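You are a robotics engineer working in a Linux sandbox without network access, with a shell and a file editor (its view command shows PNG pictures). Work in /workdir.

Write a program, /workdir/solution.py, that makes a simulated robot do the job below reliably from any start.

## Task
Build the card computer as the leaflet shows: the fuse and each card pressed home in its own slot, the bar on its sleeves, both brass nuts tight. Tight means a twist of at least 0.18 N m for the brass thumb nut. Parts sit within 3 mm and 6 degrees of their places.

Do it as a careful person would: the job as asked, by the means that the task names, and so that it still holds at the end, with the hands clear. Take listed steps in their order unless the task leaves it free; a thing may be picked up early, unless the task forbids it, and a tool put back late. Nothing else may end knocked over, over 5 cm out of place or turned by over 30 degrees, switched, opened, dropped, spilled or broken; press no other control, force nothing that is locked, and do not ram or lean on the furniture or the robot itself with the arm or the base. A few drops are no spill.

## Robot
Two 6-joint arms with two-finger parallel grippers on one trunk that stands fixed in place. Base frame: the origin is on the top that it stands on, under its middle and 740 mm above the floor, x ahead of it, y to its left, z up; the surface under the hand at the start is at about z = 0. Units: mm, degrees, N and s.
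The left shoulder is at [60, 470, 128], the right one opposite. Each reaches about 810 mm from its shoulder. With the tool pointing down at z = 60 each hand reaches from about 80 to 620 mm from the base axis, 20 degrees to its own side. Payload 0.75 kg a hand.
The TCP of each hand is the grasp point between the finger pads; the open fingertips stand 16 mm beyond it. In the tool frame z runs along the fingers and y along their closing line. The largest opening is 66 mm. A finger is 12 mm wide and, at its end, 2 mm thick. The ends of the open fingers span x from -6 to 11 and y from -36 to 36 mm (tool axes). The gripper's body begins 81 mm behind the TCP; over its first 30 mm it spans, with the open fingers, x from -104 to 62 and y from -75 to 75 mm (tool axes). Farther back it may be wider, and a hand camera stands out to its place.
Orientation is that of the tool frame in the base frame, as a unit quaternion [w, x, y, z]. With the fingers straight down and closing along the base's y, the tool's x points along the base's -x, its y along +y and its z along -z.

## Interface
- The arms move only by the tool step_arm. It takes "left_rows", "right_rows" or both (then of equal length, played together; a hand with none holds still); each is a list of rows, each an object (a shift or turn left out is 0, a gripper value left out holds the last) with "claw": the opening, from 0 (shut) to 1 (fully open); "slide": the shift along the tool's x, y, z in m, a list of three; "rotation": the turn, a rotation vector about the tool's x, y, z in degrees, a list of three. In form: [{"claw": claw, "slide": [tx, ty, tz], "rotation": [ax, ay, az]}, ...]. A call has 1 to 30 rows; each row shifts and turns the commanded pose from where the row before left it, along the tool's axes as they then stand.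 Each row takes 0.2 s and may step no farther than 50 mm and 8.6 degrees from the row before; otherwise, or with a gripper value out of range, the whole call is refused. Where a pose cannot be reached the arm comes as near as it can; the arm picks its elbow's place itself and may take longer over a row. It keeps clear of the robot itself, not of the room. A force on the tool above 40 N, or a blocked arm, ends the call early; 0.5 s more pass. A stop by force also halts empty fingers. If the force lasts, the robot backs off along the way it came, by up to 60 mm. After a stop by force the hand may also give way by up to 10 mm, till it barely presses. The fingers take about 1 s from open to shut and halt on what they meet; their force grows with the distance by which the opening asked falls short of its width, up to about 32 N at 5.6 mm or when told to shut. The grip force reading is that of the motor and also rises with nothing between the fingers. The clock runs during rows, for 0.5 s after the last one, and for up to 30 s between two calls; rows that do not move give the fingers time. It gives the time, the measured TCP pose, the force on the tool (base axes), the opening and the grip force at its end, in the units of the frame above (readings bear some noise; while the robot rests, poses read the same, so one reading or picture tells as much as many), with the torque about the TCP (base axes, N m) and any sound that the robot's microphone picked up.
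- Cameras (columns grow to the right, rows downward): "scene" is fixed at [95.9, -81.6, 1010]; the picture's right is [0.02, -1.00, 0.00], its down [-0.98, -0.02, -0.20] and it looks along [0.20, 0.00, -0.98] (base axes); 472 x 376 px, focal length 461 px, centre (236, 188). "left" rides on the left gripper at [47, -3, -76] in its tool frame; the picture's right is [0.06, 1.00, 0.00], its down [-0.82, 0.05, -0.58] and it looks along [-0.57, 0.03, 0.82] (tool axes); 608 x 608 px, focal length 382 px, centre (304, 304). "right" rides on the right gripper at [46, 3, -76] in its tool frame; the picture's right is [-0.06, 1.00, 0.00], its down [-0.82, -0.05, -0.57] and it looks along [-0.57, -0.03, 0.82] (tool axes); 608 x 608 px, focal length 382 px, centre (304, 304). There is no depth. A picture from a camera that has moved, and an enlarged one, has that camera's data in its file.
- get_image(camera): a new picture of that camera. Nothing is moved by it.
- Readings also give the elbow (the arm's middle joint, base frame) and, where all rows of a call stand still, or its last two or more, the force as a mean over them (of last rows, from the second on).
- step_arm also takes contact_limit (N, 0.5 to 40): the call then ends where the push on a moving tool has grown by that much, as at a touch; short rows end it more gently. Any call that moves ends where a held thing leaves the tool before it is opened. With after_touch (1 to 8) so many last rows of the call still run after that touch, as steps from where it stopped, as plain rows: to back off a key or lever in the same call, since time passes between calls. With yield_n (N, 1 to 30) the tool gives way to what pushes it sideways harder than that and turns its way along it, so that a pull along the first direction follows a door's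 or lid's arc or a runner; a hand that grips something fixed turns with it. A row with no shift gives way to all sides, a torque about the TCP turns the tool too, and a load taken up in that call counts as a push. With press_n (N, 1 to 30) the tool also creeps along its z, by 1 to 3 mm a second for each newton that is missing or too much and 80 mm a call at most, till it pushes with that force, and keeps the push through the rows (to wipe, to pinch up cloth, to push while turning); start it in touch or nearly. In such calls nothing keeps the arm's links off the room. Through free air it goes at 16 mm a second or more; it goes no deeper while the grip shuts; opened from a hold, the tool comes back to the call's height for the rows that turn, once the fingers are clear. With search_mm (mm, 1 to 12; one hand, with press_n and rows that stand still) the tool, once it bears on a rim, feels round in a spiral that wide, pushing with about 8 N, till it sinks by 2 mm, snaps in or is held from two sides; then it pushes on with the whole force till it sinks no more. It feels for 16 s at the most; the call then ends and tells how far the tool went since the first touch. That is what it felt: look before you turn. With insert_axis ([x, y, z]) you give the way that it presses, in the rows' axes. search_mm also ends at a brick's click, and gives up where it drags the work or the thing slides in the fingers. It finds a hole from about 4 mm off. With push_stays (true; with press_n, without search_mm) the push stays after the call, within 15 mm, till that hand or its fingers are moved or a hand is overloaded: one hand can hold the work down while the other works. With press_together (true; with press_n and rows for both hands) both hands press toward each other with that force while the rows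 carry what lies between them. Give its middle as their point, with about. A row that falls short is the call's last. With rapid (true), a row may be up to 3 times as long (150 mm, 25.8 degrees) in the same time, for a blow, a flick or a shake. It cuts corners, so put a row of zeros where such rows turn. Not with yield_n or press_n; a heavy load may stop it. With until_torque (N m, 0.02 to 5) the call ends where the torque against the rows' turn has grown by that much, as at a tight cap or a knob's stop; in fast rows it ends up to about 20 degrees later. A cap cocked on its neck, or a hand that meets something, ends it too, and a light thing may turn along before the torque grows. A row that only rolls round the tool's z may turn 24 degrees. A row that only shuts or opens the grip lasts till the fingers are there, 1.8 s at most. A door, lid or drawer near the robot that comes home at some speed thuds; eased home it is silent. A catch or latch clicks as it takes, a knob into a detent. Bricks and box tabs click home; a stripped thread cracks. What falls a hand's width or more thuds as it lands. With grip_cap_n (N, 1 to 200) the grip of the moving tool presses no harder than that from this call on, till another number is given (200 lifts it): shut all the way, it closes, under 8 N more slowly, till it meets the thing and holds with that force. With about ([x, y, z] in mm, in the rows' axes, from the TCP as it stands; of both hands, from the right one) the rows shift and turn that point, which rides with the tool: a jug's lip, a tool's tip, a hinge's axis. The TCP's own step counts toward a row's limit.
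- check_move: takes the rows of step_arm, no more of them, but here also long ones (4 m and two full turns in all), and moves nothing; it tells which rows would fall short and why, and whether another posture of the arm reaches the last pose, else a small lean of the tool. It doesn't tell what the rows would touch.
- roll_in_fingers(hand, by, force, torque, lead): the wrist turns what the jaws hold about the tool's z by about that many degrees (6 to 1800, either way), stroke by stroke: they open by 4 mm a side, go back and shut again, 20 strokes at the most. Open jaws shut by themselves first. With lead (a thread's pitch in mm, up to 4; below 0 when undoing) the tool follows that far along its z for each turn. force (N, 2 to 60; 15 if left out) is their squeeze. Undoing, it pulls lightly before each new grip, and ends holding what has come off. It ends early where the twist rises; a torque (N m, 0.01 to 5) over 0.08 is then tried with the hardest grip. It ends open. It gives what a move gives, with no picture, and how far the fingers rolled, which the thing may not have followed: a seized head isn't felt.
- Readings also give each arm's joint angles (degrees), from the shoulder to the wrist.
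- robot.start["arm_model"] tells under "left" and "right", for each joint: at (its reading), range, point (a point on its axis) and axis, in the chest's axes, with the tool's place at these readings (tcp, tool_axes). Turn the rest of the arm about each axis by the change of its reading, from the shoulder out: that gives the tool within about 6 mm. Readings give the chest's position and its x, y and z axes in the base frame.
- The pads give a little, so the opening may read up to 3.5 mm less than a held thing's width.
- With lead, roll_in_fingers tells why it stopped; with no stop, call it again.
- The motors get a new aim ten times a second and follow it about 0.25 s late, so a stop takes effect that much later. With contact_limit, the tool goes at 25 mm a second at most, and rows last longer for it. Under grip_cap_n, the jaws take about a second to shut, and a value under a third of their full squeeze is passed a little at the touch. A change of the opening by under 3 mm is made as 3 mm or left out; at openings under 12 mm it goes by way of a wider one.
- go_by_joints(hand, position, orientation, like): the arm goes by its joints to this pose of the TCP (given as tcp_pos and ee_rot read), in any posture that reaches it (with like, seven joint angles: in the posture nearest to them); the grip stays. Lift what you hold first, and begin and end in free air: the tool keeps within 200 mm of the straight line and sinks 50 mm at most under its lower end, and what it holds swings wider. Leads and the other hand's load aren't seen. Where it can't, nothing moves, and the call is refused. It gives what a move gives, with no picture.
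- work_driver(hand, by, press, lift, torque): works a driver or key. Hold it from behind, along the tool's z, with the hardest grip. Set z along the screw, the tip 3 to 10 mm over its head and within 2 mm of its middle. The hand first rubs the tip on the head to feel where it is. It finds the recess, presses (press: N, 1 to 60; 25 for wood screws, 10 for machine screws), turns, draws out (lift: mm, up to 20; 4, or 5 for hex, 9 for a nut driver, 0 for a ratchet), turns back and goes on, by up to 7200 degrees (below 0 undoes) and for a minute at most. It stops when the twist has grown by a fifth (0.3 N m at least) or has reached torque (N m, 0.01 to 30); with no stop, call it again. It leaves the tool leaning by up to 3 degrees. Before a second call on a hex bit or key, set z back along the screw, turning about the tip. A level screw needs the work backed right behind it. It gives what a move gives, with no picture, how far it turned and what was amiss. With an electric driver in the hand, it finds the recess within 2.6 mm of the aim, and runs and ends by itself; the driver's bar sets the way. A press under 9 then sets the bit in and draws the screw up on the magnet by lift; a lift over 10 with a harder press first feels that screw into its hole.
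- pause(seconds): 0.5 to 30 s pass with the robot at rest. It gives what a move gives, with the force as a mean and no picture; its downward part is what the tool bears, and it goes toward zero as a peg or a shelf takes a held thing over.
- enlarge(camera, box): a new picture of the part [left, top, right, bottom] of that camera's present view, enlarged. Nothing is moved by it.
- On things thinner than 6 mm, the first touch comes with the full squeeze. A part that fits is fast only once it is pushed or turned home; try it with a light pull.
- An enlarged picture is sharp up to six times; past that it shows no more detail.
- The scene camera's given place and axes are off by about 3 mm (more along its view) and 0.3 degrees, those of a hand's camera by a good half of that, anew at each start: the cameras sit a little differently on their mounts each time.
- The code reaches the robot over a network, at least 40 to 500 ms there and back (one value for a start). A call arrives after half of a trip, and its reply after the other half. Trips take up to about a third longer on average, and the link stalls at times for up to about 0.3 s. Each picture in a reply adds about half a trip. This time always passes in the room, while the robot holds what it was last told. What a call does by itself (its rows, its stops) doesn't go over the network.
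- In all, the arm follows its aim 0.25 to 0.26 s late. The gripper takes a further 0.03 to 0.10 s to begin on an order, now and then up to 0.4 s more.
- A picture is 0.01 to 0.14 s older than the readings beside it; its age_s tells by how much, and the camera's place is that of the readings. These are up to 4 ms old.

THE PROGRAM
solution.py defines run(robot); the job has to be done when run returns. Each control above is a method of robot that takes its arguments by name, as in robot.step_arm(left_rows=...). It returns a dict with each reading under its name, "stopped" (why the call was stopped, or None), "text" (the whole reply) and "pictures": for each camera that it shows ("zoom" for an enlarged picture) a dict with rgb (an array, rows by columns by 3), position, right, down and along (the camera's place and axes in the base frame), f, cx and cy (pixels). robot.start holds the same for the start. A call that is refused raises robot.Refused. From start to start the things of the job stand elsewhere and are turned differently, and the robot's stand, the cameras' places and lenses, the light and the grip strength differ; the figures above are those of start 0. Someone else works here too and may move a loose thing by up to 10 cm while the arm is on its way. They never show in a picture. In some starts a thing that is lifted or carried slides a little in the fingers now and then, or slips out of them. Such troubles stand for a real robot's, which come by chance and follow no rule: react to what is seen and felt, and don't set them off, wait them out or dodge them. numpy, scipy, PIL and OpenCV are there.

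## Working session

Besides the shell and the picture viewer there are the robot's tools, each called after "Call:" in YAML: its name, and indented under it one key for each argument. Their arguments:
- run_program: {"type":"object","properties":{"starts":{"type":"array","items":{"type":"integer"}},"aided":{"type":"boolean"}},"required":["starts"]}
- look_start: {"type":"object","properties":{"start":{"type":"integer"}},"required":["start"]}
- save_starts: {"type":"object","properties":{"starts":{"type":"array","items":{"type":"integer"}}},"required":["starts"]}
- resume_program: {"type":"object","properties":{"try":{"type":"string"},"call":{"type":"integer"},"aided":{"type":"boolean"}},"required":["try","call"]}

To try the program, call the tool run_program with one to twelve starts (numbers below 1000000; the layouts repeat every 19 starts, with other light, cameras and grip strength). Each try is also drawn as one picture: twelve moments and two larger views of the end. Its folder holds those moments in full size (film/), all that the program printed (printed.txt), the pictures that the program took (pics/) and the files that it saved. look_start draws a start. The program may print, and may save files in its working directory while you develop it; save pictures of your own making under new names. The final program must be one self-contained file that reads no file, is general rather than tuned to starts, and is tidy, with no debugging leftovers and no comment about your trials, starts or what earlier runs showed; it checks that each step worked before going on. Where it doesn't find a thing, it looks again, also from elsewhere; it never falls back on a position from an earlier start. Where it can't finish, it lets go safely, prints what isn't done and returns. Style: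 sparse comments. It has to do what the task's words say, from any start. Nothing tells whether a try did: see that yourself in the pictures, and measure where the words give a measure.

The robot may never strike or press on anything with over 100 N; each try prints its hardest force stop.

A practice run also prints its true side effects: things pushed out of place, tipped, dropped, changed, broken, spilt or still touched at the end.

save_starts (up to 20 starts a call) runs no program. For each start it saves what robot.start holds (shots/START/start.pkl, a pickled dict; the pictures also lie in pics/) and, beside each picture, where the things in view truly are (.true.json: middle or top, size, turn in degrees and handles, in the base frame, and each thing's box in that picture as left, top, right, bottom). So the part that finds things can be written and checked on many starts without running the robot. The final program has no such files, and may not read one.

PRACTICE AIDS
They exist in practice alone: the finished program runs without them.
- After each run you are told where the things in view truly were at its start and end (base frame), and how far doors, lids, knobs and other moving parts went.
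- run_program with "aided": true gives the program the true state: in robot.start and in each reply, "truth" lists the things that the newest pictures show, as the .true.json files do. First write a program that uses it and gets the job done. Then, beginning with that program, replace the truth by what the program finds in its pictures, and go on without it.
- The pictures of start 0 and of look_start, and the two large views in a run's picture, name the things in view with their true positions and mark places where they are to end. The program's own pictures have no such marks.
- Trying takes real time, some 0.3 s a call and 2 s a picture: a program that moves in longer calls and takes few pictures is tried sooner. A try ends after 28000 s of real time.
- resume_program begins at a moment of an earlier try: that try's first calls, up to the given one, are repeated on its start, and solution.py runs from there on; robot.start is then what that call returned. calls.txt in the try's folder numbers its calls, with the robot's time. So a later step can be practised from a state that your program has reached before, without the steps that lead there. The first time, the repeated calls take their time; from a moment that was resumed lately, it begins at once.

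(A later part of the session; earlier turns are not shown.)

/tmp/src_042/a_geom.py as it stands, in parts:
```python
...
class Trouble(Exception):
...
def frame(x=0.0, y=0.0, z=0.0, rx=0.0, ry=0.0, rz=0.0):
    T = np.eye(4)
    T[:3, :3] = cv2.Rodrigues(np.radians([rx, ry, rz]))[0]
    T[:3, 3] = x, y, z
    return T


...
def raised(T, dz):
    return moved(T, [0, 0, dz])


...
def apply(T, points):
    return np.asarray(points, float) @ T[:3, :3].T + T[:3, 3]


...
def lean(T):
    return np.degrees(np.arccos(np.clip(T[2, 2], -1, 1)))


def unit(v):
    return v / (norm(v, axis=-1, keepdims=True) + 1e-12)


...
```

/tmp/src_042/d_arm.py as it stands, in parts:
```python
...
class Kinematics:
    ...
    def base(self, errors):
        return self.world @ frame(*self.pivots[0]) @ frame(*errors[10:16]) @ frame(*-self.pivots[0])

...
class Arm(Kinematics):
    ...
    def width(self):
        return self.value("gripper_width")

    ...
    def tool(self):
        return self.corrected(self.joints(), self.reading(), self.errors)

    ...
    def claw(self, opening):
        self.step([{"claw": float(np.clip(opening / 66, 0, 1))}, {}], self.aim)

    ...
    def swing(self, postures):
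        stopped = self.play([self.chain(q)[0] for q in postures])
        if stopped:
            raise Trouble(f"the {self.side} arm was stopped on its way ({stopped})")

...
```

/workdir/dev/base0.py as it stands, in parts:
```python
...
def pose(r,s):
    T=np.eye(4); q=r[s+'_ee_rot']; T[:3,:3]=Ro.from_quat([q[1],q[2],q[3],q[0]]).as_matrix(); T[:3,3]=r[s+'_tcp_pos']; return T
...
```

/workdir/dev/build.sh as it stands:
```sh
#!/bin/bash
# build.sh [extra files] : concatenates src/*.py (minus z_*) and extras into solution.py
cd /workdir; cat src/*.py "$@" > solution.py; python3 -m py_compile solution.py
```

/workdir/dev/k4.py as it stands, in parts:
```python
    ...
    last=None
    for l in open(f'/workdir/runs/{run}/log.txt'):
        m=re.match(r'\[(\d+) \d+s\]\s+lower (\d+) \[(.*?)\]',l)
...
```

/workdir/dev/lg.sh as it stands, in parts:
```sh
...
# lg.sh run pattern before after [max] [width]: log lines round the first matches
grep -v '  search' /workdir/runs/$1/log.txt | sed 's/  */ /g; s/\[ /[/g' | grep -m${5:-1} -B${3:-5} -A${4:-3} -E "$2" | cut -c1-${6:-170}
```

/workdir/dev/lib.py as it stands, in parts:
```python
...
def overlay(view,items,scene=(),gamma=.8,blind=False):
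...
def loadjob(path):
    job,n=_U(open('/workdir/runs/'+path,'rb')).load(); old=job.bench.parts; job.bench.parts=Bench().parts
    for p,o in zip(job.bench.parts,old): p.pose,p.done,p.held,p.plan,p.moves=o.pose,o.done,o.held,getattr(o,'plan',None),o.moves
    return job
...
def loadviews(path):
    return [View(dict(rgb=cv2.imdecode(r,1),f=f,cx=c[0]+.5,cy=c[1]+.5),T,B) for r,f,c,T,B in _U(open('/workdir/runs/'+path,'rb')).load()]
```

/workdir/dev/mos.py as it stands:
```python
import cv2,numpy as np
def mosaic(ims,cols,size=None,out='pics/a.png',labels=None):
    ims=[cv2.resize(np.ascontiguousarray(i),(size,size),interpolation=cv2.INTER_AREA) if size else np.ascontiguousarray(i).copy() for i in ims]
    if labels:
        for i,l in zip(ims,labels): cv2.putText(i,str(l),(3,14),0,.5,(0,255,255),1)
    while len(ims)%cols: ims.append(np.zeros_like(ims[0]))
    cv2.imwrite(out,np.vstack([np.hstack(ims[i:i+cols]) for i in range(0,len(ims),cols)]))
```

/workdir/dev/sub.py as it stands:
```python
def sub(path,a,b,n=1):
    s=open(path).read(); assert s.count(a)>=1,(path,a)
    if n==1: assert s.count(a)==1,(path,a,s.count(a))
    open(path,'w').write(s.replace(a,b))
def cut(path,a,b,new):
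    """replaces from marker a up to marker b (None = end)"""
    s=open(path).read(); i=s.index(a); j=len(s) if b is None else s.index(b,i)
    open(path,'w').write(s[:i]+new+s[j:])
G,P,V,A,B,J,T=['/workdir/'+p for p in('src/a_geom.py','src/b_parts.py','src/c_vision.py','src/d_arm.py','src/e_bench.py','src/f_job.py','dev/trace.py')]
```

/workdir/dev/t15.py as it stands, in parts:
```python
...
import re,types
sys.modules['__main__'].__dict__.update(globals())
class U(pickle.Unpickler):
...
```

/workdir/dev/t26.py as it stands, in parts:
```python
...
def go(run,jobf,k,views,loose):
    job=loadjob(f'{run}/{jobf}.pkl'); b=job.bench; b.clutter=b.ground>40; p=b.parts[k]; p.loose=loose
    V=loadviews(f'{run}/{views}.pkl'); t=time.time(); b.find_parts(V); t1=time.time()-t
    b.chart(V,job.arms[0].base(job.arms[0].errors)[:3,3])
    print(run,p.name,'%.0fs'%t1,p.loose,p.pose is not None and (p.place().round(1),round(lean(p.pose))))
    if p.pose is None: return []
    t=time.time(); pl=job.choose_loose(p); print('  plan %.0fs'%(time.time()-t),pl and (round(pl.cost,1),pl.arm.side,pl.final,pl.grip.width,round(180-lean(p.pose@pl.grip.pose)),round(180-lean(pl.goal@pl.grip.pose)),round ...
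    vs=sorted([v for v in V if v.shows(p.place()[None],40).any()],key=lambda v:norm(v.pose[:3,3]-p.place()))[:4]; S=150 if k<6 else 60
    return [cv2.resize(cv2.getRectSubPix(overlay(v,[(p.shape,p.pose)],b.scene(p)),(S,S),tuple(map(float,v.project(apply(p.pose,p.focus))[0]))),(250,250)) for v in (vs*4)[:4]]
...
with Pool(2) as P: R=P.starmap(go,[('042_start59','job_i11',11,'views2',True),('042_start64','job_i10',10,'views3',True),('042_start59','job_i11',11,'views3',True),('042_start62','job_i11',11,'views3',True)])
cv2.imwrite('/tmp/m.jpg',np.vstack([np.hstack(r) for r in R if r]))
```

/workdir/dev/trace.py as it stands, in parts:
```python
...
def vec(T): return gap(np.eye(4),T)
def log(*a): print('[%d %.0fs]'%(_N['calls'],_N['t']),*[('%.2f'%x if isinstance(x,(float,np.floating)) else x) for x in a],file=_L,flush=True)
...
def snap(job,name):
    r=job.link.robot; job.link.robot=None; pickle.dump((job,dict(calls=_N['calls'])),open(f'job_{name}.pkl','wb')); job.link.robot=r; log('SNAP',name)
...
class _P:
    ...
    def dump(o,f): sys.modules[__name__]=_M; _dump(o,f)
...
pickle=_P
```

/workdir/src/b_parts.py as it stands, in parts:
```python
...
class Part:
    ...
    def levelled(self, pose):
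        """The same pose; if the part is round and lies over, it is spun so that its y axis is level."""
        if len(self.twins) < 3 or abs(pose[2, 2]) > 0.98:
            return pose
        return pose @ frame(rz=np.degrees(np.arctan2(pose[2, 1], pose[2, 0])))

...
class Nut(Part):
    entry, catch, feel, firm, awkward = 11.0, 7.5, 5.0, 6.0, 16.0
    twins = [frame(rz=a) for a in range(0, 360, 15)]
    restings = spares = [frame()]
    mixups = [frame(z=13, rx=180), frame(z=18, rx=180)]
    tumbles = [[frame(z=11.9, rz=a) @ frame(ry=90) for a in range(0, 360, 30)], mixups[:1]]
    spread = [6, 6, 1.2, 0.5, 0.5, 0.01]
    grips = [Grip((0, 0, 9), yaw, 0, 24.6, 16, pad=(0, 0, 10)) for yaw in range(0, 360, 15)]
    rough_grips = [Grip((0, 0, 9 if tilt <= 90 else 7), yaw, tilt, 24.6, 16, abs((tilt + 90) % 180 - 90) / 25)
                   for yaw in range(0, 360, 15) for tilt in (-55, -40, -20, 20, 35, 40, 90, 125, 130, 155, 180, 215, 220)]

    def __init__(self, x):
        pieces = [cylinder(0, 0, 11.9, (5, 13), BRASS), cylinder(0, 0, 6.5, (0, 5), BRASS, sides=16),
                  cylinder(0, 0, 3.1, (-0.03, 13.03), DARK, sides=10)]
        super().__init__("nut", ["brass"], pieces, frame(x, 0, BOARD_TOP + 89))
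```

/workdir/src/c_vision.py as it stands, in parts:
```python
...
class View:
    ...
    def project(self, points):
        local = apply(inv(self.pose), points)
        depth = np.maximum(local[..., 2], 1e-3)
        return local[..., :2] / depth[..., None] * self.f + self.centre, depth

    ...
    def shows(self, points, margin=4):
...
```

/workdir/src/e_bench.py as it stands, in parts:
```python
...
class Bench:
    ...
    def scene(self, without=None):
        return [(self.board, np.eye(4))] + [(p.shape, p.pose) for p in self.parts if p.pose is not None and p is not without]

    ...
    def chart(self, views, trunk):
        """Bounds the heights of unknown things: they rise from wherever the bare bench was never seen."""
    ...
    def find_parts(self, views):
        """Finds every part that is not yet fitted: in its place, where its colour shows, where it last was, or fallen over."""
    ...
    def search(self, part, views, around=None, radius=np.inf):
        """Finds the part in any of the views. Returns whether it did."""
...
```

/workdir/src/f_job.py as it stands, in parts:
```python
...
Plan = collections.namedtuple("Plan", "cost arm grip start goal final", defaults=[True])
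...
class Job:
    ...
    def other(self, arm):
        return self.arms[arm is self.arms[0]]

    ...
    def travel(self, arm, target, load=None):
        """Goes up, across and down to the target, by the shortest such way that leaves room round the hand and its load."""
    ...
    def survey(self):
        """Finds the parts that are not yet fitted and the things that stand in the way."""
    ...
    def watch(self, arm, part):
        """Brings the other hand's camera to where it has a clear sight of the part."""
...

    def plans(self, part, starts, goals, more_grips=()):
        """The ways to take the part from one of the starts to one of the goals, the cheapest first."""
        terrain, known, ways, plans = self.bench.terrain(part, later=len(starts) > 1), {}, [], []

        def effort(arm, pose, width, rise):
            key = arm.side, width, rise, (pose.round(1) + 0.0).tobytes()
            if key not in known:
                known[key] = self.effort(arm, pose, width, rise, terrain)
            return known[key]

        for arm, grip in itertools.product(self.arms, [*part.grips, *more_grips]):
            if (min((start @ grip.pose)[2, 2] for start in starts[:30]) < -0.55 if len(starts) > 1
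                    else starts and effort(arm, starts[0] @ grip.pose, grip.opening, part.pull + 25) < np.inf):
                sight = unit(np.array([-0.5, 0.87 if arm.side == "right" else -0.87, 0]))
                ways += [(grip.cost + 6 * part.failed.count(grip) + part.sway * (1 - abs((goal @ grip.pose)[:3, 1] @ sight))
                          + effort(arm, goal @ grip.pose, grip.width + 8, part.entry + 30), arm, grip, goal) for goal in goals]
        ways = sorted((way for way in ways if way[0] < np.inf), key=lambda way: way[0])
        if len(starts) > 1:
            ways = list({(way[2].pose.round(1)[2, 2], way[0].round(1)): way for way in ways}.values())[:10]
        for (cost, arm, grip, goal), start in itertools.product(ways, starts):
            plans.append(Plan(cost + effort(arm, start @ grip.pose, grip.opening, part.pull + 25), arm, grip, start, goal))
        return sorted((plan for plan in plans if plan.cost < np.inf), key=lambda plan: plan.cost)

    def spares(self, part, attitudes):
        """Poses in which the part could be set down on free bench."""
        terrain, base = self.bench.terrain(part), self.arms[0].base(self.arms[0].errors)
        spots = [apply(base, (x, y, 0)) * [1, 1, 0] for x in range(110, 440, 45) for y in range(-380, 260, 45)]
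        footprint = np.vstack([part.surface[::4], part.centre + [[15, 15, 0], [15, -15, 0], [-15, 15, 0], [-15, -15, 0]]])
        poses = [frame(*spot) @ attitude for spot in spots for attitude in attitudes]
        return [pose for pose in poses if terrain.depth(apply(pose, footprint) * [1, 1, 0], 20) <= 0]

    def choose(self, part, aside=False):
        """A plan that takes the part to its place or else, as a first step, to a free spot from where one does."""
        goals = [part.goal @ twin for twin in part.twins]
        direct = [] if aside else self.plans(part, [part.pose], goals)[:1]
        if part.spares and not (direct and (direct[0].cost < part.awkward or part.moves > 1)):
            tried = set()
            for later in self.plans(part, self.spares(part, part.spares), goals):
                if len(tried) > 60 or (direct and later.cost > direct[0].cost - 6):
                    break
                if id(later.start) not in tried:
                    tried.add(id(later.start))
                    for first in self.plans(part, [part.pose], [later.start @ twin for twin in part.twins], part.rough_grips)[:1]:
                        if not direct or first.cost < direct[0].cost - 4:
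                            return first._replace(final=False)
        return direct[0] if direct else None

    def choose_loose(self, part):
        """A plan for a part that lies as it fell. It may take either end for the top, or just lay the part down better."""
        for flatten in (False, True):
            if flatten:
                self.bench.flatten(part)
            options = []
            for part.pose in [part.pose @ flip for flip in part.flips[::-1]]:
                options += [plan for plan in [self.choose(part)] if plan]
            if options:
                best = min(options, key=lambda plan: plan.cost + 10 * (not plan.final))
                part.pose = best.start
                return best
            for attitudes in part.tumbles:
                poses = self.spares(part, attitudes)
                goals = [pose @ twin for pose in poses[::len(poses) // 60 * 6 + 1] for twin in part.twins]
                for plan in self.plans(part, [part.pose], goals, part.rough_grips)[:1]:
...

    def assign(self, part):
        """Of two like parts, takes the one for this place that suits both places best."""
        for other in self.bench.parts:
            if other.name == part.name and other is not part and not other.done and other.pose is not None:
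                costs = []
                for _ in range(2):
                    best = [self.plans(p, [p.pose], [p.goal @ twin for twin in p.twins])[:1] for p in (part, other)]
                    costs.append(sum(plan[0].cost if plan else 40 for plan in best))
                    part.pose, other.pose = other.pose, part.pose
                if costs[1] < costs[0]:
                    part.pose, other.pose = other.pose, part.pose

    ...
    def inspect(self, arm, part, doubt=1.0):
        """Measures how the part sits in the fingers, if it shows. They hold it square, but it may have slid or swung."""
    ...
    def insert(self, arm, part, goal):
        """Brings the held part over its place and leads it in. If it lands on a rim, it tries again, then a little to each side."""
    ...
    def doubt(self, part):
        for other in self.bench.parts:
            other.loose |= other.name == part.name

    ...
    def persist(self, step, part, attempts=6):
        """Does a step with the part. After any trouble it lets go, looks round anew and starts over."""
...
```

```bash
cd /workdir/dev; sed -i 's/(-55, -40, -20, 20, 35, 40, 90, 125, 130, 155, 180, 215, 220)/(-45, -37, -20, 20, 52, 90, 142, 160, 180, 205, 232)/' ../src/b_parts.py; cat > /tmp/t.py <<'EOF'
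import sys; sys.path.insert(0,'/workdir/dev')
from lib import *
job=loadjob('042_start64/job_i10.pkl'); b=job.bench; b.clutter=b.ground>40; g0=b.ground.copy()
def chain(k,T):
    p=b.parts[k]; keep=p.pose; p.pose=p.levelled(T); p.loose=True; b.ground=g0.copy(); s=''; t=time.time(); p.moves=0
    for i in range(5):
        pl=job.choose_loose(p)
        if not pl: s+=' NONE'; break
        s+=' [%s %.0f tilt %.0f>%.0f lean %.0f]'%(pl.arm.side[0],pl.cost,180-lean(p.pose@pl.grip.pose),180-lean(pl.goal@pl.grip.pose),lean(pl.goal))
        if pl.final: break
        p.pose=p.levelled(pl.goal); p.moves+=1
    print(p.name,T[:2,3].round(),s,'%.0fs'%(time.time()-t)); p.pose=keep
chain(10,frame(-200,60,13,rx=180)); chain(10,frame(-152,13,13,rx=180)); chain(10,frame(-100,-140,11.9,rz=40)@frame(ry=90))
for q in b.parts[7:]: q.pose=None
chain(7,frame(-200,60,6.85,rz=20)@frame(ry=90)); chain(8,frame(-40,-90,6.85,rz=0)@frame(ry=90)); chain(7,frame(-40,-120,6.85,rz=-70)@frame(ry=90))
chain(9,frame(-40,-140,8,rz=10)@frame(rx=180))
for a,s in ((0,85),(90,85),(180,-85),(250,-85)): chain(5,frame(-120,-160,1,rz=a)@frame(ry=s))
EOF
OMP_NUM_THREADS=1 python3 /tmp/t.py
```

```text
nut [-200.   60.]  [r 5 tilt 38>54 lean 90] [r 3 tilt 38>38 lean 90] [r 3 tilt 38>38 lean 90] [r 3 tilt 38>38 lean 90] [r 3 tilt 38>38 lean 90] 16s
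nut [-152.   13.]  [r 3 tilt 38>54 lean 90] [r 3 tilt 38>38 lean 90] [r 3 tilt 38>38 lean 90] [r 3 tilt 38>38 lean 90] [r 3 tilt 38>38 lean 90] 16s
nut [-100. -140.]  [r 4 tilt 0>0 lean 90] [r 5 tilt 54>37 lean 0] [r 0 tilt 0>0 lean 0] 3s
sleeve [-200.   60.]  [r 7 tilt 50>40 lean 0] 6s
sleeve [-40. -90.]  NONE 22s
sleeve [ -40. -120.]  [r 7 tilt 50>40 lean 0] 6s
bar [ -40. -140.]  [r 0 tilt 10>10 lean 0] 0s
program card [-120. -160.]  [r 19 tilt 30>30 lean 85] [r 14 tilt 50>35 lean 0] 2s
program card [-120. -160.]  [r 13 tilt 5>5 lean 85] [r 14 tilt 50>35 lean 0] 2s
program card [-120. -160.]  [r 25 tilt 40>45 lean 0] 0s
program card [-120. -160.]  [r 13 tilt 5>5 lean 85] [r 18 tilt 55>30 lean 0] 6s
```

```bash
cd /workdir/dev; cat > /tmp/ed6.py <<'EOF'
from sub import *
cut(J,"    def plans(self, part","    def spares(self",'''    def plans(self, part, starts, goals, rough=False, later=False):
        """The ways to take the part from one of the starts to one of the goals, the cheapest first."""
        terrain, known, ways = self.bench.terrain(part, later), {}, []

        def effort(arm, pose, width, rise):
            key = arm.side, width, rise, (pose.round(1) + 0.0).tobytes()
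            if key not in known:
                known[key] = self.effort(arm, pose, width, rise, terrain)
            return known[key]

        def suits(arm, grip):
            if later:
                return any(T[2, 2] < -0.55 and abs(T[2, 1]) < 0.1 for T in (start @ grip.pose for start in starts[:30]))
            return effort(arm, starts[0] @ grip.pose, grip.opening, part.pull + 25) < np.inf

        for arm, grip in itertools.product(self.arms, part.grips + part.rough_grips * rough):
            if suits(arm, grip):
                sight = unit(np.array([-0.5, 0.87 if arm.side == "right" else -0.87, 0]))
                ways += [(grip.cost + 6 * part.failed.count(grip) + part.sway * (1 - abs((goal @ grip.pose)[:3, 1] @ sight))
                          + effort(arm, goal @ grip.pose, grip.width + 8, part.entry + 30), arm, grip, goal) for goal in goals]
        ways = sorted((way for way in ways if way[0] < np.inf), key=lambda way: way[0])
        if later:
            ways = list({(way[2].pose.round(1)[2, 2], way[0].round(1)): way for way in ways}.values())[:10]
        plans = [Plan(cost + effort(arm, start @ grip.pose, grip.opening, part.pull + 25), arm, grip, start, goal)
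                 for (cost, arm, grip, goal), start in itertools.product(ways, starts)]
        return sorted((plan for plan in plans if plan.cost < np.inf), key=lambda plan: plan.cost)

''')
cut(J,"    def choose(self, part","    def assign",'''    def choose(self, part, aside=False):
        """A plan that takes the part to its place or else, as a first step, to a free spot from where others lead on."""
        goals = [part.goal @ twin for twin in part.twins]
        direct = None if aside else next(iter(self.plans(part, [part.pose], goals)), None)
        if direct and (direct.cost < part.awkward or part.moves > 1):
            return direct
        limit = direct.cost if direct else np.inf
        for stage, attitudes in enumerate([part.spares] + part.tumbles * (part.loose and not direct)):
            onward = self.plans(part, self.spares(part, attitudes), goals, rough=stage > 0, later=True)
            spots = list({id(plan.start): plan.start for plan in onward if plan.cost < limit - 6}.values())
            for spot in spots[:20] + spots[20::len(spots) // 30 + 1]:
                for first in self.plans(part, [part.pose], [spot @ twin for twin in part.twins], rough=True)[:1]:
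                    if first.cost < limit - 4:
                        return first._replace(final=False)
            goals = [spot @ twin for spot in spots[:60:6] for twin in part.twins]
        return direct

    def choose_loose(self, part):
        """A plan for a part that lies as it fell. It may take either end for the top."""
        options, pose = [], part.pose
        for flatten in (False, True):
            if flatten and not options:
                self.bench.flatten(part)
            for flip in [] if options else part.flips:
                part.pose = pose @ flip
                options += filter(None, [self.choose(part)])
        best = min(options, key=lambda plan: plan.cost + 10 * (not plan.final) + lean(plan.goal), default=None)
        part.pose = best.start if best else pose
        return best

''')
EOF
PYTHONPATH=. python3 /tmp/ed6.py; cp /tmp/t.py t27.py; OMP_NUM_THREADS=1 python3 t27.py
```

```text
nut [-200.   60.]  [l 23 tilt 38>54 lean 90] [r 2 tilt 53>37 lean 0] [r 0 tilt 0>0 lean 0] 7s
nut [-152.   13.]  [l 21 tilt 38>54 lean 90] [r 2 tilt 53>37 lean 0] [r 0 tilt 0>0 lean 0] 7s
nut [-100. -140.]  [r 4 tilt 0>0 lean 90] [r 3 tilt 54>37 lean 0] [r 0 tilt 0>0 lean 0] 5s
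sleeve [-200.   60.]  [r 7 tilt 50>40 lean 0] 9s
sleeve [-40. -90.]  NONE 51s
sleeve [ -40. -120.]  [r 7 tilt 50>40 lean 0] 8s
bar [ -40. -140.]  [r 0 tilt 10>10 lean 0] 0s
program card [-120. -160.]  [r 19 tilt 30>30 lean 85] [r 14 tilt 50>35 lean 0] 2s
program card [-120. -160.]  [r 13 tilt 5>5 lean 85] [r 14 tilt 50>35 lean 0] 2s
program card [-120. -160.]  [r 25 tilt 40>45 lean 0] 0s
program card [-120. -160.]  [r 13 tilt 5>5 lean 85] [r 18 tilt 55>30 lean 0] 5s
```

```bash
cd /workdir/dev; cat > /tmp/ed7.py <<'EOF'
from sub import *
cut(J,"            spots = list({id(plan.start)","    def choose_loose",'''            spots, options = [], []
            for later in onward:
                if later.cost < limit - 6 and all(later.start is not other.start for other in spots[-200:]):
                    spots.append(later)
            for later in spots[:20] + spots[20::len(spots) // 30 + 1]:
                firsts = self.plans(part, [part.pose], [later.start @ twin for twin in part.twins], rough=True)
                options += [(first.cost + later.cost, first) for first in firsts[:1] if first.cost < limit - 4]
                if options and options[-1][1].cost < options[-1][1].grip.cost + 4:
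                    break
            if options:
                return min(options, key=lambda option: option[0])[1]._replace(final=False)
            goals = [later.start @ twin for later in spots[:60:6] for twin in part.twins]
        return direct

''')
sub(J,'''            spots, options = [], []
            for later in onward:
                if later.cost < limit - 6 and all(later.start is not other.start for other in spots[-200:]):
                    spots.append(later)
''','''            cheapest = {id(plan.start): plan for plan in onward[::-1] if plan.cost < limit - 6}
            spots, options = sorted(cheapest.values(), key=lambda plan: plan.cost), []
''')
EOF
PYTHONPATH=. python3 /tmp/ed7.py; sed -i 's/chain(8,frame(-40,-90,6.85,rz=0)@frame(ry=90)); //' t27.py; OMP_NUM_THREADS=1 python3 t27.py
cat > e19.py <<'EOF'
def run(robot):
  try:
    rng=np.random.default_rng(int(abs(np.sum(robot.start['pictures']['left']['rgb'][::7,::7].astype(np.int64))))+SEED)
    job=Job(robot); job.survey(); P=job.bench.parts; k=int(rng.choice(MODES)); p=P[k]
    for q in P[:k] if k<6 else []: job.persist(job.install,q); q.done=True
    armed=[1]; swing=Arm.swing; travel=Job.travel; carrying=[0]
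    def tr(s,arm,target,load=None):
        carrying[0]=load is p
        try: return travel(s,arm,target,load)
        finally: carrying[0]=0
    def sw(s,path):
        if armed[0] and carrying[0]:
            armed[0]=0; swing(s,path[:int(rng.uniform(.1,1)*len(path))]); log('DROP',p.name,vec(s.tool()@p.held)); s.claw(s.width()+8); s.claw(0)
            raise Trouble('dropped')
        swing(s,path)
    Arm.swing=sw; Job.travel=tr
    if k>=9:
        Job.screw=lambda s,a,p:None
        if k==9: Job.insert=lambda s,a,p,g:(s.travel(a,raised(g,50)@inv(p.held),p),s.watch(a,p),s.inspect(a,p),1/0)
        else:
            Job.is_home=lambda s,a,p:True
    snap(job,'s'); job.persist(job.install,p,5); log('RECOVERED')
  except Exception: log(traceback.format_exc()[-200:])
EOF
cd ..; echo "MODES=[0,1,1,2,2];SEED=0" > /tmp/mode.py; dev/build.sh dev/trace.py dev/e19.py /tmp/mode.py
```

```text
nut [-200.   60.]  [r 6 tilt 38>52 lean 90] [r 4 tilt 40>52 lean 0] [r 0 tilt 0>0 lean 0] 16s
nut [-152.   13.]  [r 5 tilt 52>38 lean 90] [r 3 tilt 54>37 lean 0] [r 0 tilt 0>0 lean 0] 13s
nut [-100. -140.]  [r 4 tilt 0>0 lean 90] [r 3 tilt 54>37 lean 0] [r 0 tilt 0>0 lean 0] 5s
sleeve [-200.   60.]  [r 7 tilt 50>40 lean 0] 12s
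sleeve [ -40. -120.]  [r 7 tilt 50>40 lean 0] 11s
bar [ -40. -140.]  [r 0 tilt 10>10 lean 0] 0s
program card [-120. -160.]  [r 13 tilt 5>5 lean 85] [r 14 tilt 50>35 lean 0] 2s
program card [-120. -160.]  [r 13 tilt 5>5 lean 85] [r 14 tilt 50>35 lean 0] 2s
program card [-120. -160.]  [r 25 tilt 40>45 lean 0] 0s
program card [-120. -160.]  [r 13 tilt 5>5 lean 85] [r 18 tilt 55>30 lean 0] 5s
```

Call:
run_program:
  starts: [0,1,2,3,4,5,7,9]

```text
start 0: the program ran to its end; ended at 562 s after 256 calls; force stops 0; side effects: none; picture: runs/043_start0/film.png
truly, at the start (base frame, mm): holding bar middle [342.0, -220.0, 18.0], turned -92.0 degrees; spacer sleeve middle [456.0, 163.0, 46.0], turned 95.0 degrees; spacer sleeve middle [459.0, 117.0, 46.0], turned 95.0 degrees; processor card middle [327.0, 99.0, 44.0], turned -80.0 degrees; memory card middle [232.0, 83.0, 44.0], turned -80.0 degrees; program card middle [390.0, 110.0, 44.0], turned -80.0 degrees; video card middle [264.0, 88.0, 44.0], turned -80.0 degrees; sound card middle [359.0, 105.0, 44.0], turned -80.0 degrees; serial card middle [296.0, 94.0, 44.0], turned -80.0 degrees; green blade fuse middle [402.0, -17.0, 5.0], turned 1.0 degrees; brass thumb nut middle [102.0, -83.0, 7.0], turned -34.0 degrees; brass thumb nut middle [203.0, -318.0, 7.0], turned 169.0 degrees; pink card holder middle [312.0, 97.0, 18.0], turned -80.0 degrees; black thumb nut middle [335.0, 255.0, 79.0], turned -90.0 degrees; pink peg holder middle [460.0, 113.0, 13.0], turned -85.0 degrees; pink bar rest middle [342.0, -220.0, 7.0], turned -92.0 degrees
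truly, at the end (base frame, mm): holding bar middle [342.0, -220.0, 18.0], turned -92.0 degrees; spacer sleeve middle [456.0, 163.0, 46.0], turned 95.0 degrees; spacer sleeve middle [459.0, 117.0, 46.0], turned 95.0 degrees; processor card middle [327.0, 98.0, 44.0], turned -80.0 degrees; memory card middle [233.0, 82.0, 44.0], turned -80.0 degrees; program card middle [390.0, 109.0, 44.0], turned -80.0 degrees; video card middle [356.0, -98.0, 52.0], turned -90.0 degrees; sound card middle [406.0, 11.0, 13.0], turned -154.0 degrees; serial card middle [296.0, 93.0, 44.0], turned -80.0 degrees; green blade fuse middle [402.0, -19.0, 6.0], turned -4.0 degrees; brass thumb nut middle [102.0, -83.0, 7.0], turned -34.0 degrees; brass thumb nut middle [203.0, -318.0, 7.0], turned 169.0 degrees; black thumb nut middle [335.0, 371.0, 79.0], turned -90.0 degrees; burnt regulator module middle [290.0, 463.0, 29.0], turned -90.0 degrees; power supply cover middle [335.0, 313.0, 53.0], turned -90.0 degrees; black thumb nut middle [335.0, 255.0, 79.0], turned -90.0 degrees
Trouble: dropped.
Trouble: the sound card is out of reach.
Trouble: the sound card is out of reach.
Trouble: the sound card is out of reach.
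Trouble: the sound card is out of reach.

start 1: the program ran to its end; ended at 520 s after 247 calls; force stops 0; side effects: none; picture: runs/043_start1/film.png
truly, at the start (base frame, mm): holding bar middle [282.0, -267.0, 18.0], turned -89.0 degrees; spacer sleeve middle [382.0, 119.0, 46.0], turned 74.0 degrees; spacer sleeve middle [369.0, 74.0, 46.0], turned 74.0 degrees; processor card middle [231.0, 17.0, 44.0], turned -92.0 degrees; memory card middle [135.0, 20.0, 44.0], turned -92.0 degrees; program card middle [295.0, 14.0, 44.0], turned -92.0 degrees; video card middle [167.0, 19.0, 44.0], turned -92.0 degrees; sound card middle [263.0, 15.0, 44.0], turned -92.0 degrees; serial card middle [199.0, 18.0, 44.0], turned -92.0 degrees; green blade fuse middle [444.0, -149.0, 4.0], turned -174.0 degrees; brass thumb nut middle [420.0, -356.0, 7.0], turned 129.0 degrees; brass thumb nut middle [236.0, -366.0, 7.0], turned 38.0 degrees; black thumb nut middle [285.0, 321.0, 79.0], turned -90.0 degrees; red scrap tray middle [355.0, 432.0, 14.0], turned -90.0 degrees; pink bar rest middle [282.0, -267.0, 7.0], turned -89.0 degrees; burnt regulator module middle [240.0, 412.0, 29.0], turned -90.0 degrees
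truly, at the end (base frame, mm): holding bar middle [282.0, -267.0, 18.0], turned -89.0 degrees; spacer sleeve middle [382.0, 119.0, 46.0], turned 74.0 degrees; spacer sleeve middle [369.0, 74.0, 46.0], turned 74.0 degrees; processor card middle [231.0, 16.0, 44.0], turned -92.0 degrees; memory card middle [135.0, 20.0, 44.0], turned -92.0 degrees; program card middle [295.0, 14.0, 44.0], turned -92.0 degrees; video card middle [306.0, -148.0, 52.0], turned -90.0 degrees; sound card middle [324.0, -137.0, 72.0], turned -145.0 degrees; serial card middle [199.0, 18.0, 44.0], turned -92.0 degrees; green blade fuse middle [444.0, -149.0, 4.0], turned -174.0 degrees; brass thumb nut middle [420.0, -356.0, 7.0], turned 129.0 degrees; brass thumb nut middle [236.0, -366.0, 7.0], turned 38.0 degrees; black thumb nut middle [285.0, 321.0, 79.0], turned -90.0 degrees; burnt regulator module middle [240.0, 412.0, 29.0], turned -90.0 degrees; pink module holder middle [235.0, 415.0, 11.0], turned -90.0 degrees; power supply cover middle [285.0, 263.0, 53.0], turned -90.0 degrees
Trouble: dropped.
Trouble: the sound card is out of reach.
Trouble: the sound card is out of reach.
Trouble: the sound card is out of reach.
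Trouble: the sound card is out of reach.

start 2: the program ran to its end; ended at 685 s after 336 calls; force stops 0; side effects: none; picture: runs/043_start2/film.png
truly, at the start (base frame, mm): holding bar middle [286.0, -262.0, 18.0], turned -98.0 degrees; spacer sleeve middle [436.0, 133.0, 46.0], turned 79.0 degrees; spacer sleeve middle [427.0, 88.0, 46.0], turned 79.0 degrees; processor card middle [289.0, 90.0, 44.0], turned -102.0 degrees; memory card middle [195.0, 110.0, 44.0], turned -102.0 degrees; program card middle [352.0, 78.0, 44.0], turned -102.0 degrees; video card middle [226.0, 103.0, 44.0], turned -102.0 degrees; sound card middle [320.0, 84.0, 44.0], turned -102.0 degrees; serial card middle [258.0, 97.0, 44.0], turned -102.0 degrees; green blade fuse middle [217.0, -183.0, 4.0], turned 0.0 degrees; brass thumb nut middle [134.0, -161.0, 7.0], turned 100.0 degrees; brass thumb nut middle [161.0, -51.0, 7.0], turned -51.0 degrees; black thumb nut middle [335.0, 371.0, 79.0], turned -90.0 degrees; burnt regulator module middle [290.0, 462.0, 29.0], turned -90.0 degrees; red scrap tray middle [405.0, 483.0, 14.0], turned -90.0 degrees; pink bar rest middle [286.0, -262.0, 7.0], turned -98.0 degrees
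truly, at the end (base frame, mm): holding bar middle [286.0, -262.0, 18.0], turned -98.0 degrees; spacer sleeve middle [436.0, 133.0, 46.0], turned 79.0 degrees; spacer sleeve middle [427.0, 88.0, 46.0], turned 79.0 degrees; processor card middle [289.0, 90.0, 44.0], turned -101.0 degrees; memory card middle [194.0, 108.0, 44.0], turned -101.0 degrees; program card middle [351.0, 77.0, 44.0], turned -101.0 degrees; video card middle [356.0, -98.0, 52.0], turned -90.0 degrees; sound card middle [388.0, -97.0, 52.0], turned -90.0 degrees; serial card middle [421.0, -93.0, 59.0], turned -62.0 degrees; green blade fuse middle [217.0, -183.0, 4.0], turned 0.0 degrees; brass thumb nut middle [134.0, -161.0, 7.0], turned 100.0 degrees; brass thumb nut middle [161.0, -51.0, 7.0], turned -51.0 degrees; black thumb nut middle [335.0, 371.0, 79.0], turned -90.0 degrees; burnt regulator module middle [290.0, 462.0, 29.0], turned -90.0 degrees; power supply cover middle [335.0, 313.0, 53.0], turned -90.0 degrees; black thumb nut middle [335.0, 255.0, 79.0], turned -90.0 degrees
Trouble: dropped.
Trouble: the serial card is out of reach.
Trouble: the serial card is out of reach.
Trouble: the serial card is out of reach.
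Trouble: the serial card is out of reach.

start 3: the program ran to its end; ended at 411 s after 178 calls; force stops 0; side effects: none; picture: runs/043_start3/film.png
truly, at the start (base frame, mm): holding bar middle [265.0, -229.0, 18.0], turned -101.0 degrees; spacer sleeve middle [440.0, 161.0, 46.0], turned 107.0 degrees; spacer sleeve middle [454.0, 117.0, 46.0], turned 107.0 degrees; processor card middle [315.0, 86.0, 44.0], turned -94.0 degrees; memory card middle [219.0, 93.0, 44.0], turned -94.0 degrees; program card middle [379.0, 81.0, 44.0], turned -94.0 degrees; video card middle [251.0, 91.0, 44.0], turned -94.0 degrees; sound card middle [347.0, 84.0, 44.0], turned -94.0 degrees; serial card middle [283.0, 89.0, 44.0], turned -94.0 degrees; green blade fuse middle [470.0, 225.0, 4.0], turned 41.0 degrees; brass thumb nut middle [427.0, -343.0, 7.0], turned -11.0 degrees; brass thumb nut middle [362.0, -336.0, 7.0], turned 25.0 degrees; black thumb nut middle [335.0, 255.0, 79.0], turned -90.0 degrees; power supply cover middle [335.0, 313.0, 53.0], turned -90.0 degrees; pink card holder middle [300.0, 87.0, 18.0], turned -94.0 degrees; black thumb nut middle [335.0, 371.0, 79.0], turned -90.0 degrees
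truly, at the end (base frame, mm): holding bar middle [265.0, -229.0, 18.0], turned -101.0 degrees; spacer sleeve middle [440.0, 161.0, 46.0], turned 107.0 degrees; spacer sleeve middle [454.0, 117.0, 46.0], turned 107.0 degrees; processor card middle [315.0, 86.0, 44.0], turned -94.0 degrees; memory card middle [219.0, 93.0, 44.0], turned -94.0 degrees; program card middle [378.0, 81.0, 44.0], turned -94.0 degrees; video card middle [320.0, -102.0, 55.0], turned 72.0 degrees; sound card middle [347.0, 83.0, 44.0], turned -94.0 degrees; serial card middle [283.0, 88.0, 44.0], turned -94.0 degrees; green blade fuse middle [470.0, 225.0, 4.0], turned 41.0 degrees; brass thumb nut middle [427.0, -343.0, 7.0], turned -11.0 degrees; brass thumb nut middle [362.0, -336.0, 7.0], turned 25.0 degrees; black thumb nut middle [335.0, 371.0, 79.0], turned -90.0 degrees; burnt regulator module middle [290.0, 463.0, 29.0], turned -90.0 degrees; power supply cover middle [335.0, 313.0, 53.0], turned -90.0 degrees; black thumb nut middle [335.0, 255.0, 79.0], turned -90.0 degrees
Trouble: dropped.
Trouble: the video card is out of reach.
Trouble: the video card is out of reach.
Trouble: the video card is out of reach.
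Trouble: the video card is out of reach.

start 4: the program ran to its end; ended at 1828 s after 1168 calls; force stops 0; side effects: none; picture: runs/043_start4/film.png
truly, at the start (base frame, mm): holding bar middle [291.0, -296.0, 18.0], turned -93.0 degrees; spacer sleeve middle [399.0, 63.0, 46.0], turned 92.0 degrees; spacer sleeve middle [401.0, 18.0, 46.0], turned 92.0 degrees; processor card middle [286.0, 27.0, 44.0], turned -90.0 degrees; memory card middle [190.0, 26.0, 44.0], turned -90.0 degrees; program card middle [350.0, 27.0, 44.0], turned -90.0 degrees; video card middle [222.0, 26.0, 44.0], turned -90.0 degrees; sound card middle [318.0, 27.0, 44.0], turned -90.0 degrees; serial card middle [254.0, 26.0, 44.0], turned -90.0 degrees; green blade fuse middle [96.0, -46.0, 4.0], turned 127.0 degrees; brass thumb nut middle [82.0, -187.0, 7.0], turned -146.0 degrees; brass thumb nut middle [141.0, -370.0, 7.0], turned 73.0 degrees; pink card holder middle [271.0, 27.0, 18.0], turned -90.0 degrees; black thumb nut middle [285.0, 205.0, 79.0], turned -90.0 degrees; pink peg holder middle [401.0, 14.0, 13.0], turned -88.0 degrees; power supply cover middle [285.0, 263.0, 53.0], turned -90.0 degrees
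truly, at the end (base frame, mm): holding bar middle [291.0, -296.0, 18.0], turned -93.0 degrees; spacer sleeve middle [399.0, 63.0, 46.0], turned 92.0 degrees; spacer sleeve middle [401.0, 18.0, 46.0], turned 92.0 degrees; processor card middle [286.0, 26.0, 44.0], turned -90.0 degrees; memory card middle [190.0, 26.0, 44.0], turned -90.0 degrees; program card middle [350.0, 27.0, 44.0], turned -90.0 degrees; video card middle [306.0, -147.0, 52.0], turned -90.0 degrees; sound card middle [338.0, -148.0, 52.0], turned -90.0 degrees; serial card middle [370.0, -148.0, 52.0], turned -90.0 degrees; green blade fuse middle [96.0, -46.0, 4.0], turned 127.0 degrees; brass thumb nut middle [82.0, -187.0, 7.0], turned -146.0 degrees; brass thumb nut middle [141.0, -370.0, 7.0], turned 73.0 degrees; black thumb nut middle [285.0, 205.0, 79.0], turned -90.0 degrees; computer leaflet middle [538.0, -177.0, 133.0], turned -89.0 degrees; pink card holder middle [271.0, 26.0, 18.0], turned -90.0 degrees; pink peg holder middle [401.0, 14.0, 13.0], turned -88.0 degrees
Trouble: dropped.
Trouble: the serial card doesn't go home.
Trouble: the serial card doesn't go home.
Trouble: the serial card doesn't go home.

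start 5: the program ran to its end; ended at 605 s after 330 calls; force stops 0; side effects: none; picture: runs/043_start5/film.png
truly, at the start (base frame, mm): holding bar middle [188.0, -288.0, 18.0], turned -97.0 degrees; spacer sleeve middle [346.0, 112.0, 46.0], turned 89.0 degrees; spacer sleeve middle [345.0, 66.0, 46.0], turned 89.0 degrees; processor card middle [212.0, 14.0, 44.0], turned -88.0 degrees; memory card middle [116.0, 10.0, 44.0], turned -88.0 degrees; program card middle [276.0, 16.0, 44.0], turned -88.0 degrees; video card middle [148.0, 11.0, 44.0], turned -88.0 degrees; sound card middle [244.0, 15.0, 44.0], turned -88.0 degrees; serial card middle [180.0, 13.0, 44.0], turned -88.0 degrees; green blade fuse middle [195.0, 113.0, 4.0], turned 161.0 degrees; brass thumb nut middle [15.0, -331.0, 7.0], turned -169.0 degrees; brass thumb nut middle [84.0, -167.0, 7.0], turned -34.0 degrees; pink peg holder middle [345.0, 62.0, 13.0], turned -91.0 degrees; black thumb nut middle [235.0, 205.0, 79.0], turned -90.0 degrees; computer leaflet middle [521.0, -206.0, 133.0], turned -100.0 degrees; pink bar rest middle [188.0, -288.0, 7.0], turned -97.0 degrees
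truly, at the end (base frame, mm): holding bar middle [188.0, -288.0, 18.0], turned -97.0 degrees; spacer sleeve middle [346.0, 112.0, 46.0], turned 89.0 degrees; spacer sleeve middle [345.0, 66.0, 46.0], turned 89.0 degrees; processor card middle [212.0, 12.0, 44.0], turned -88.0 degrees; memory card middle [116.0, 9.0, 44.0], turned -88.0 degrees; program card middle [276.0, 15.0, 44.0], turned -88.0 degrees; video card middle [256.0, -147.0, 52.0], turned -90.0 degrees; sound card middle [288.0, -147.0, 52.0], turned -90.0 degrees; serial card middle [341.0, -111.0, 40.0], turned -112.0 degrees; green blade fuse middle [195.0, 113.0, 4.0], turned 161.0 degrees; brass thumb nut middle [15.0, -331.0, 7.0], turned -169.0 degrees; brass thumb nut middle [84.0, -167.0, 7.0], turned -34.0 degrees; black thumb nut middle [235.0, 321.0, 79.0], turned -90.0 degrees; burnt regulator module middle [190.0, 412.0, 29.0], turned -90.0 degrees; power supply cover middle [235.0, 263.0, 53.0], turned -90.0 degrees; pink module holder middle [185.0, 415.0, 11.0], turned -90.0 degrees
Trouble: dropped.
Trouble: the serial card is out of reach.
Trouble: the serial card is out of reach.
Trouble: the serial card is out of reach.
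Trouble: the serial card is out of reach.

start 7: the program ran to its end; ended at 368 s after 235 calls; force stops 0; side effects: none; picture: runs/043_start7/film.png
truly, at the start (base frame, mm): holding bar middle [352.0, -353.0, 18.0], turned -97.0 degrees; spacer sleeve middle [393.0, -12.0, 46.0], turned 112.0 degrees; processor card middle [231.0, -32.0, 44.0], turned -86.0 degrees; memory card middle [135.0, -39.0, 44.0], turned -86.0 degrees; program card middle [294.0, -28.0, 44.0], turned -86.0 degrees; video card middle [167.0, -37.0, 44.0], turned -86.0 degrees; sound card middle [263.0, -30.0, 44.0], turned -86.0 degrees; serial card middle [199.0, -34.0, 44.0], turned -86.0 degrees; green blade fuse middle [542.0, -28.0, 4.0], turned -160.0 degrees; brass thumb nut middle [128.0, -186.0, 7.0], turned 82.0 degrees; brass thumb nut middle [133.0, -352.0, 7.0], turned 138.0 degrees; burnt regulator module middle [290.0, 363.0, 29.0], turned -90.0 degrees; black thumb nut middle [335.0, 271.0, 79.0], turned -90.0 degrees; pink module holder middle [285.0, 366.0, 11.0], turned -90.0 degrees; pink bar rest middle [352.0, -353.0, 7.0], turned -97.0 degrees; red scrap tray middle [405.0, 383.0, 14.0], turned -90.0 degrees
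truly, at the end (base frame, mm): holding bar middle [352.0, -353.0, 18.0], turned -97.0 degrees; spacer sleeve middle [376.0, 31.0, 46.0], turned 112.0 degrees; spacer sleeve middle [393.0, -12.0, 46.0], turned 112.0 degrees; processor card middle [230.0, -32.0, 44.0], turned -86.0 degrees; memory card middle [135.0, -39.0, 44.0], turned -86.0 degrees; program card middle [294.0, -28.0, 44.0], turned -86.0 degrees; video card middle [356.0, -197.0, 52.0], turned -90.0 degrees; sound card middle [388.0, -197.0, 52.0], turned -90.0 degrees; serial card middle [176.0, -43.0, 27.0], turned -87.0 degrees; green blade fuse middle [542.0, -28.0, 4.0], turned -160.0 degrees; brass thumb nut middle [128.0, -186.0, 7.0], turned 82.0 degrees; brass thumb nut middle [133.0, -352.0, 7.0], turned 138.0 degrees; pink card holder middle [215.0, -33.0, 18.0], turned -86.0 degrees; black thumb nut middle [335.0, 155.0, 79.0], turned -90.0 degrees; pink peg holder middle [395.0, -16.0, 13.0], turned -68.0 degrees; burnt regulator module middle [290.0, 363.0, 29.0], turned -90.0 degrees
Trouble: dropped.
Trouble: no clear way for the right arm.
Trouble: no clear way for the right arm.
Trouble: no clear way for the right arm.
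Trouble: no clear way for the right arm.

start 9: the program ran to its end; ended at 749 s after 375 calls; force stops 0; side effects: none; picture: runs/043_start9/film.png
truly, at the start (base frame, mm): holding bar middle [325.0, -229.0, 18.0], turned -88.0 degrees; spacer sleeve middle [422.0, 175.0, 46.0], turned 92.0 degrees; spacer sleeve middle [423.0, 129.0, 46.0], turned 92.0 degrees; processor card middle [232.0, 50.0, 44.0], turned -89.0 degrees; memory card middle [136.0, 48.0, 44.0], turned -89.0 degrees; program card middle [296.0, 51.0, 44.0], turned -89.0 degrees; video card middle [168.0, 49.0, 44.0], turned -89.0 degrees; sound card middle [264.0, 51.0, 44.0], turned -89.0 degrees; serial card middle [200.0, 49.0, 44.0], turned -89.0 degrees; green blade fuse middle [395.0, -188.0, 5.0], turned 111.0 degrees; brass thumb nut middle [278.0, -319.0, 7.0], turned 110.0 degrees; brass thumb nut middle [80.0, -206.0, 7.0], turned 149.0 degrees; black thumb nut middle [335.0, 255.0, 79.0], turned -90.0 degrees; pink peg holder middle [423.0, 125.0, 13.0], turned -88.0 degrees; pink card holder middle [217.0, 50.0, 18.0], turned -89.0 degrees; power supply cover middle [335.0, 313.0, 53.0], turned -90.0 degrees
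truly, at the end (base frame, mm): holding bar middle [325.0, -229.0, 18.0], turned -88.0 degrees; spacer sleeve middle [422.0, 175.0, 46.0], turned 92.0 degrees; spacer sleeve middle [423.0, 129.0, 46.0], turned 92.0 degrees; processor card middle [233.0, 50.0, 44.0], turned -89.0 degrees; memory card middle [137.0, 48.0, 44.0], turned -89.0 degrees; program card middle [300.0, 51.0, 44.0], turned -89.0 degrees; video card middle [356.0, -97.0, 52.0], turned -90.0 degrees; sound card middle [388.0, -98.0, 52.0], turned -90.0 degrees; serial card middle [201.0, 49.0, 44.0], turned -89.0 degrees; green blade fuse middle [395.0, -188.0, 5.0], turned 111.0 degrees; brass thumb nut middle [278.0, -319.0, 7.0], turned 110.0 degrees; brass thumb nut middle [80.0, -206.0, 7.0], turned 149.0 degrees; pink card holder middle [218.0, 50.0, 18.0], turned -89.0 degrees; pink bar rest middle [325.0, -229.0, 7.0], turned -88.0 degrees; computer leaflet middle [590.0, -162.0, 133.0], turned -91.0 degrees; black thumb nut middle [335.0, 255.0, 79.0], turned -90.0 degrees
Trouble: dropped.
```

```bash
cd /workdir; for s in 0 1 2 3 4 5 7 9; do echo "== $s: $(grep -E 'DROP|hunt' runs/043_start$s/log.txt | sed 's/  */ /g; s/\[ /[/g; s/array//; s/ card//; s/^[^]]*]//' | head -4| tr '\n' ' ' | cut -c1-260)"; done; cat > dev/t28.py <<'EOF'
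import sys,re; sys.path.insert(0,'/workdir/dev')
from lib import *
def state(run,views='views2'):
    job=loadjob(f'{run}/job_s.pkl'); b=job.bench; L=open(f'/workdir/runs/{run}/log.txt').read()
    m=re.search(r'DROP (.*?) \[(.*?)\]',L); p=[q for q in b.parts if q.name==m[1] and not q.done][0]; p.pose=frame(*map(float,m[2].split())); job.doubt(p)
    V=loadviews(f'{run}/{views}.pkl'); b.find_parts(V); b.chart(V,job.arms[0].base(job.arms[0].errors)[:3,3])
    for q in b.parts:
        if q.name==p.name and q.pose is not None and (lean(q.pose)>8 or p.pose is None): p=q
    pickle.dump((job,p),open(f'/tmp/st_{run}.pkl','wb'))
    c=p.last if p.pose is None else apply(p.pose,p.focus)
    vs=sorted([v for v in V if v.shows(c[None],60).any()],key=lambda v:norm(v.pose[:3,3]-c))[:3]; S=210 if isinstance(p,(Card,Bar)) else 130
    ims=[cv2.resize(cv2.getRectSubPix(overlay(v,[(p.shape,p.pose)]*(p.pose is not None),b.scene(p)),(S,S),tuple(map(float,v.project(c)[0]))),(240,240)) for v in (vs*3)[:3]]
    cv2.putText(ims[0],run[9:],(3,18),0,.7,(0,0,255),2); return np.hstack(ims)
if __name__=='__main__':
    from multiprocessing import Pool
    with Pool(2) as P: R=P.map(state,[f'{sys.argv[1]}_start{s}' for s in sys.argv[2:]])
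    R+=[R[0]*0]*(len(R)%2); cv2.imwrite('/tmp/m.jpg',np.vstack([np.hstack(R[i:i+2]) for i in range(0,len(R),2)]))
EOF
cd dev; OMP_NUM_THREADS=1 python3 t28.py 043 0 1 2 3 4 5 7 9 2>&1 | tail -5
```

```text
== 0:  DROP sound [55. 86.3 109.5 -1.4 0.7 4.2]  hunt sound 17s new (([52., 133., 13.]), 88)  hunt fuse 9s kept None  hunt fuse 13s kept None 
== 1:  DROP sound [47.6 1.5 98. -0.9 0.3 -0.1]  hunt sound 15s new (([33., 40., 76.]), 80)  hunt sound 30s new (([33., 39., 77.]), 81)  hunt sound 12s new (([33., 39., 77.]), 81) 
== 2:  DROP serial [74.7 12.1 104.4 -1.4 0.9 -0.3]  hunt serial 21s new (([75., -24., 65.]), 58)  hunt serial 12s new (([73., -24., 69.]), 57)  hunt serial 15s new (([74., -26., 67.]), 58) 
== 3:  DROP video [9.4 16. 103.4 -1.4 1. 0.1]  hunt video 11s new (([205., 94., 11.]), 138)  hunt video 11s new (([143., 221., 58.]), 79)  hunt video 18s kept (([145., 220., 56.]), 80) 
== 4:  DROP serial [80.2 2.5 97.4 -0.7 0.5 -0. ]  hunt serial 32s new (([80., -5., 90.]), 45) 
== 5:  DROP serial [80.8 2.7 100.2 -0.6 0.1 0.2]  hunt serial 24s new (([85., 43., 63.]), 37)  hunt serial 20s new (([84., 42., 63.]), 37)  hunt serial 21s new (([84., 43., 63.]), 37) 
== 7:  DROP serial [-129.7 160.8 108.7 0.7 -0. 3. ] 
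== 9:  DROP sound [-61.8 138. 117.3 -1. -0.1 0.8]  hunt sound 15s new (([-93., 149., 63.]), 47) 
    return self._map_async(func, iterable, mapstar, chunksize).get()
           ~~~~~~~~~~~~~~~~~~~~~~~~~~~~~~~~~~~~~~~~~~~~~~~~~~~~~~~^^
    raise self._value
FileNotFoundError: [Errno 2] No such file or directory: '/workdir/runs/043_start7/views2.pkl'
```

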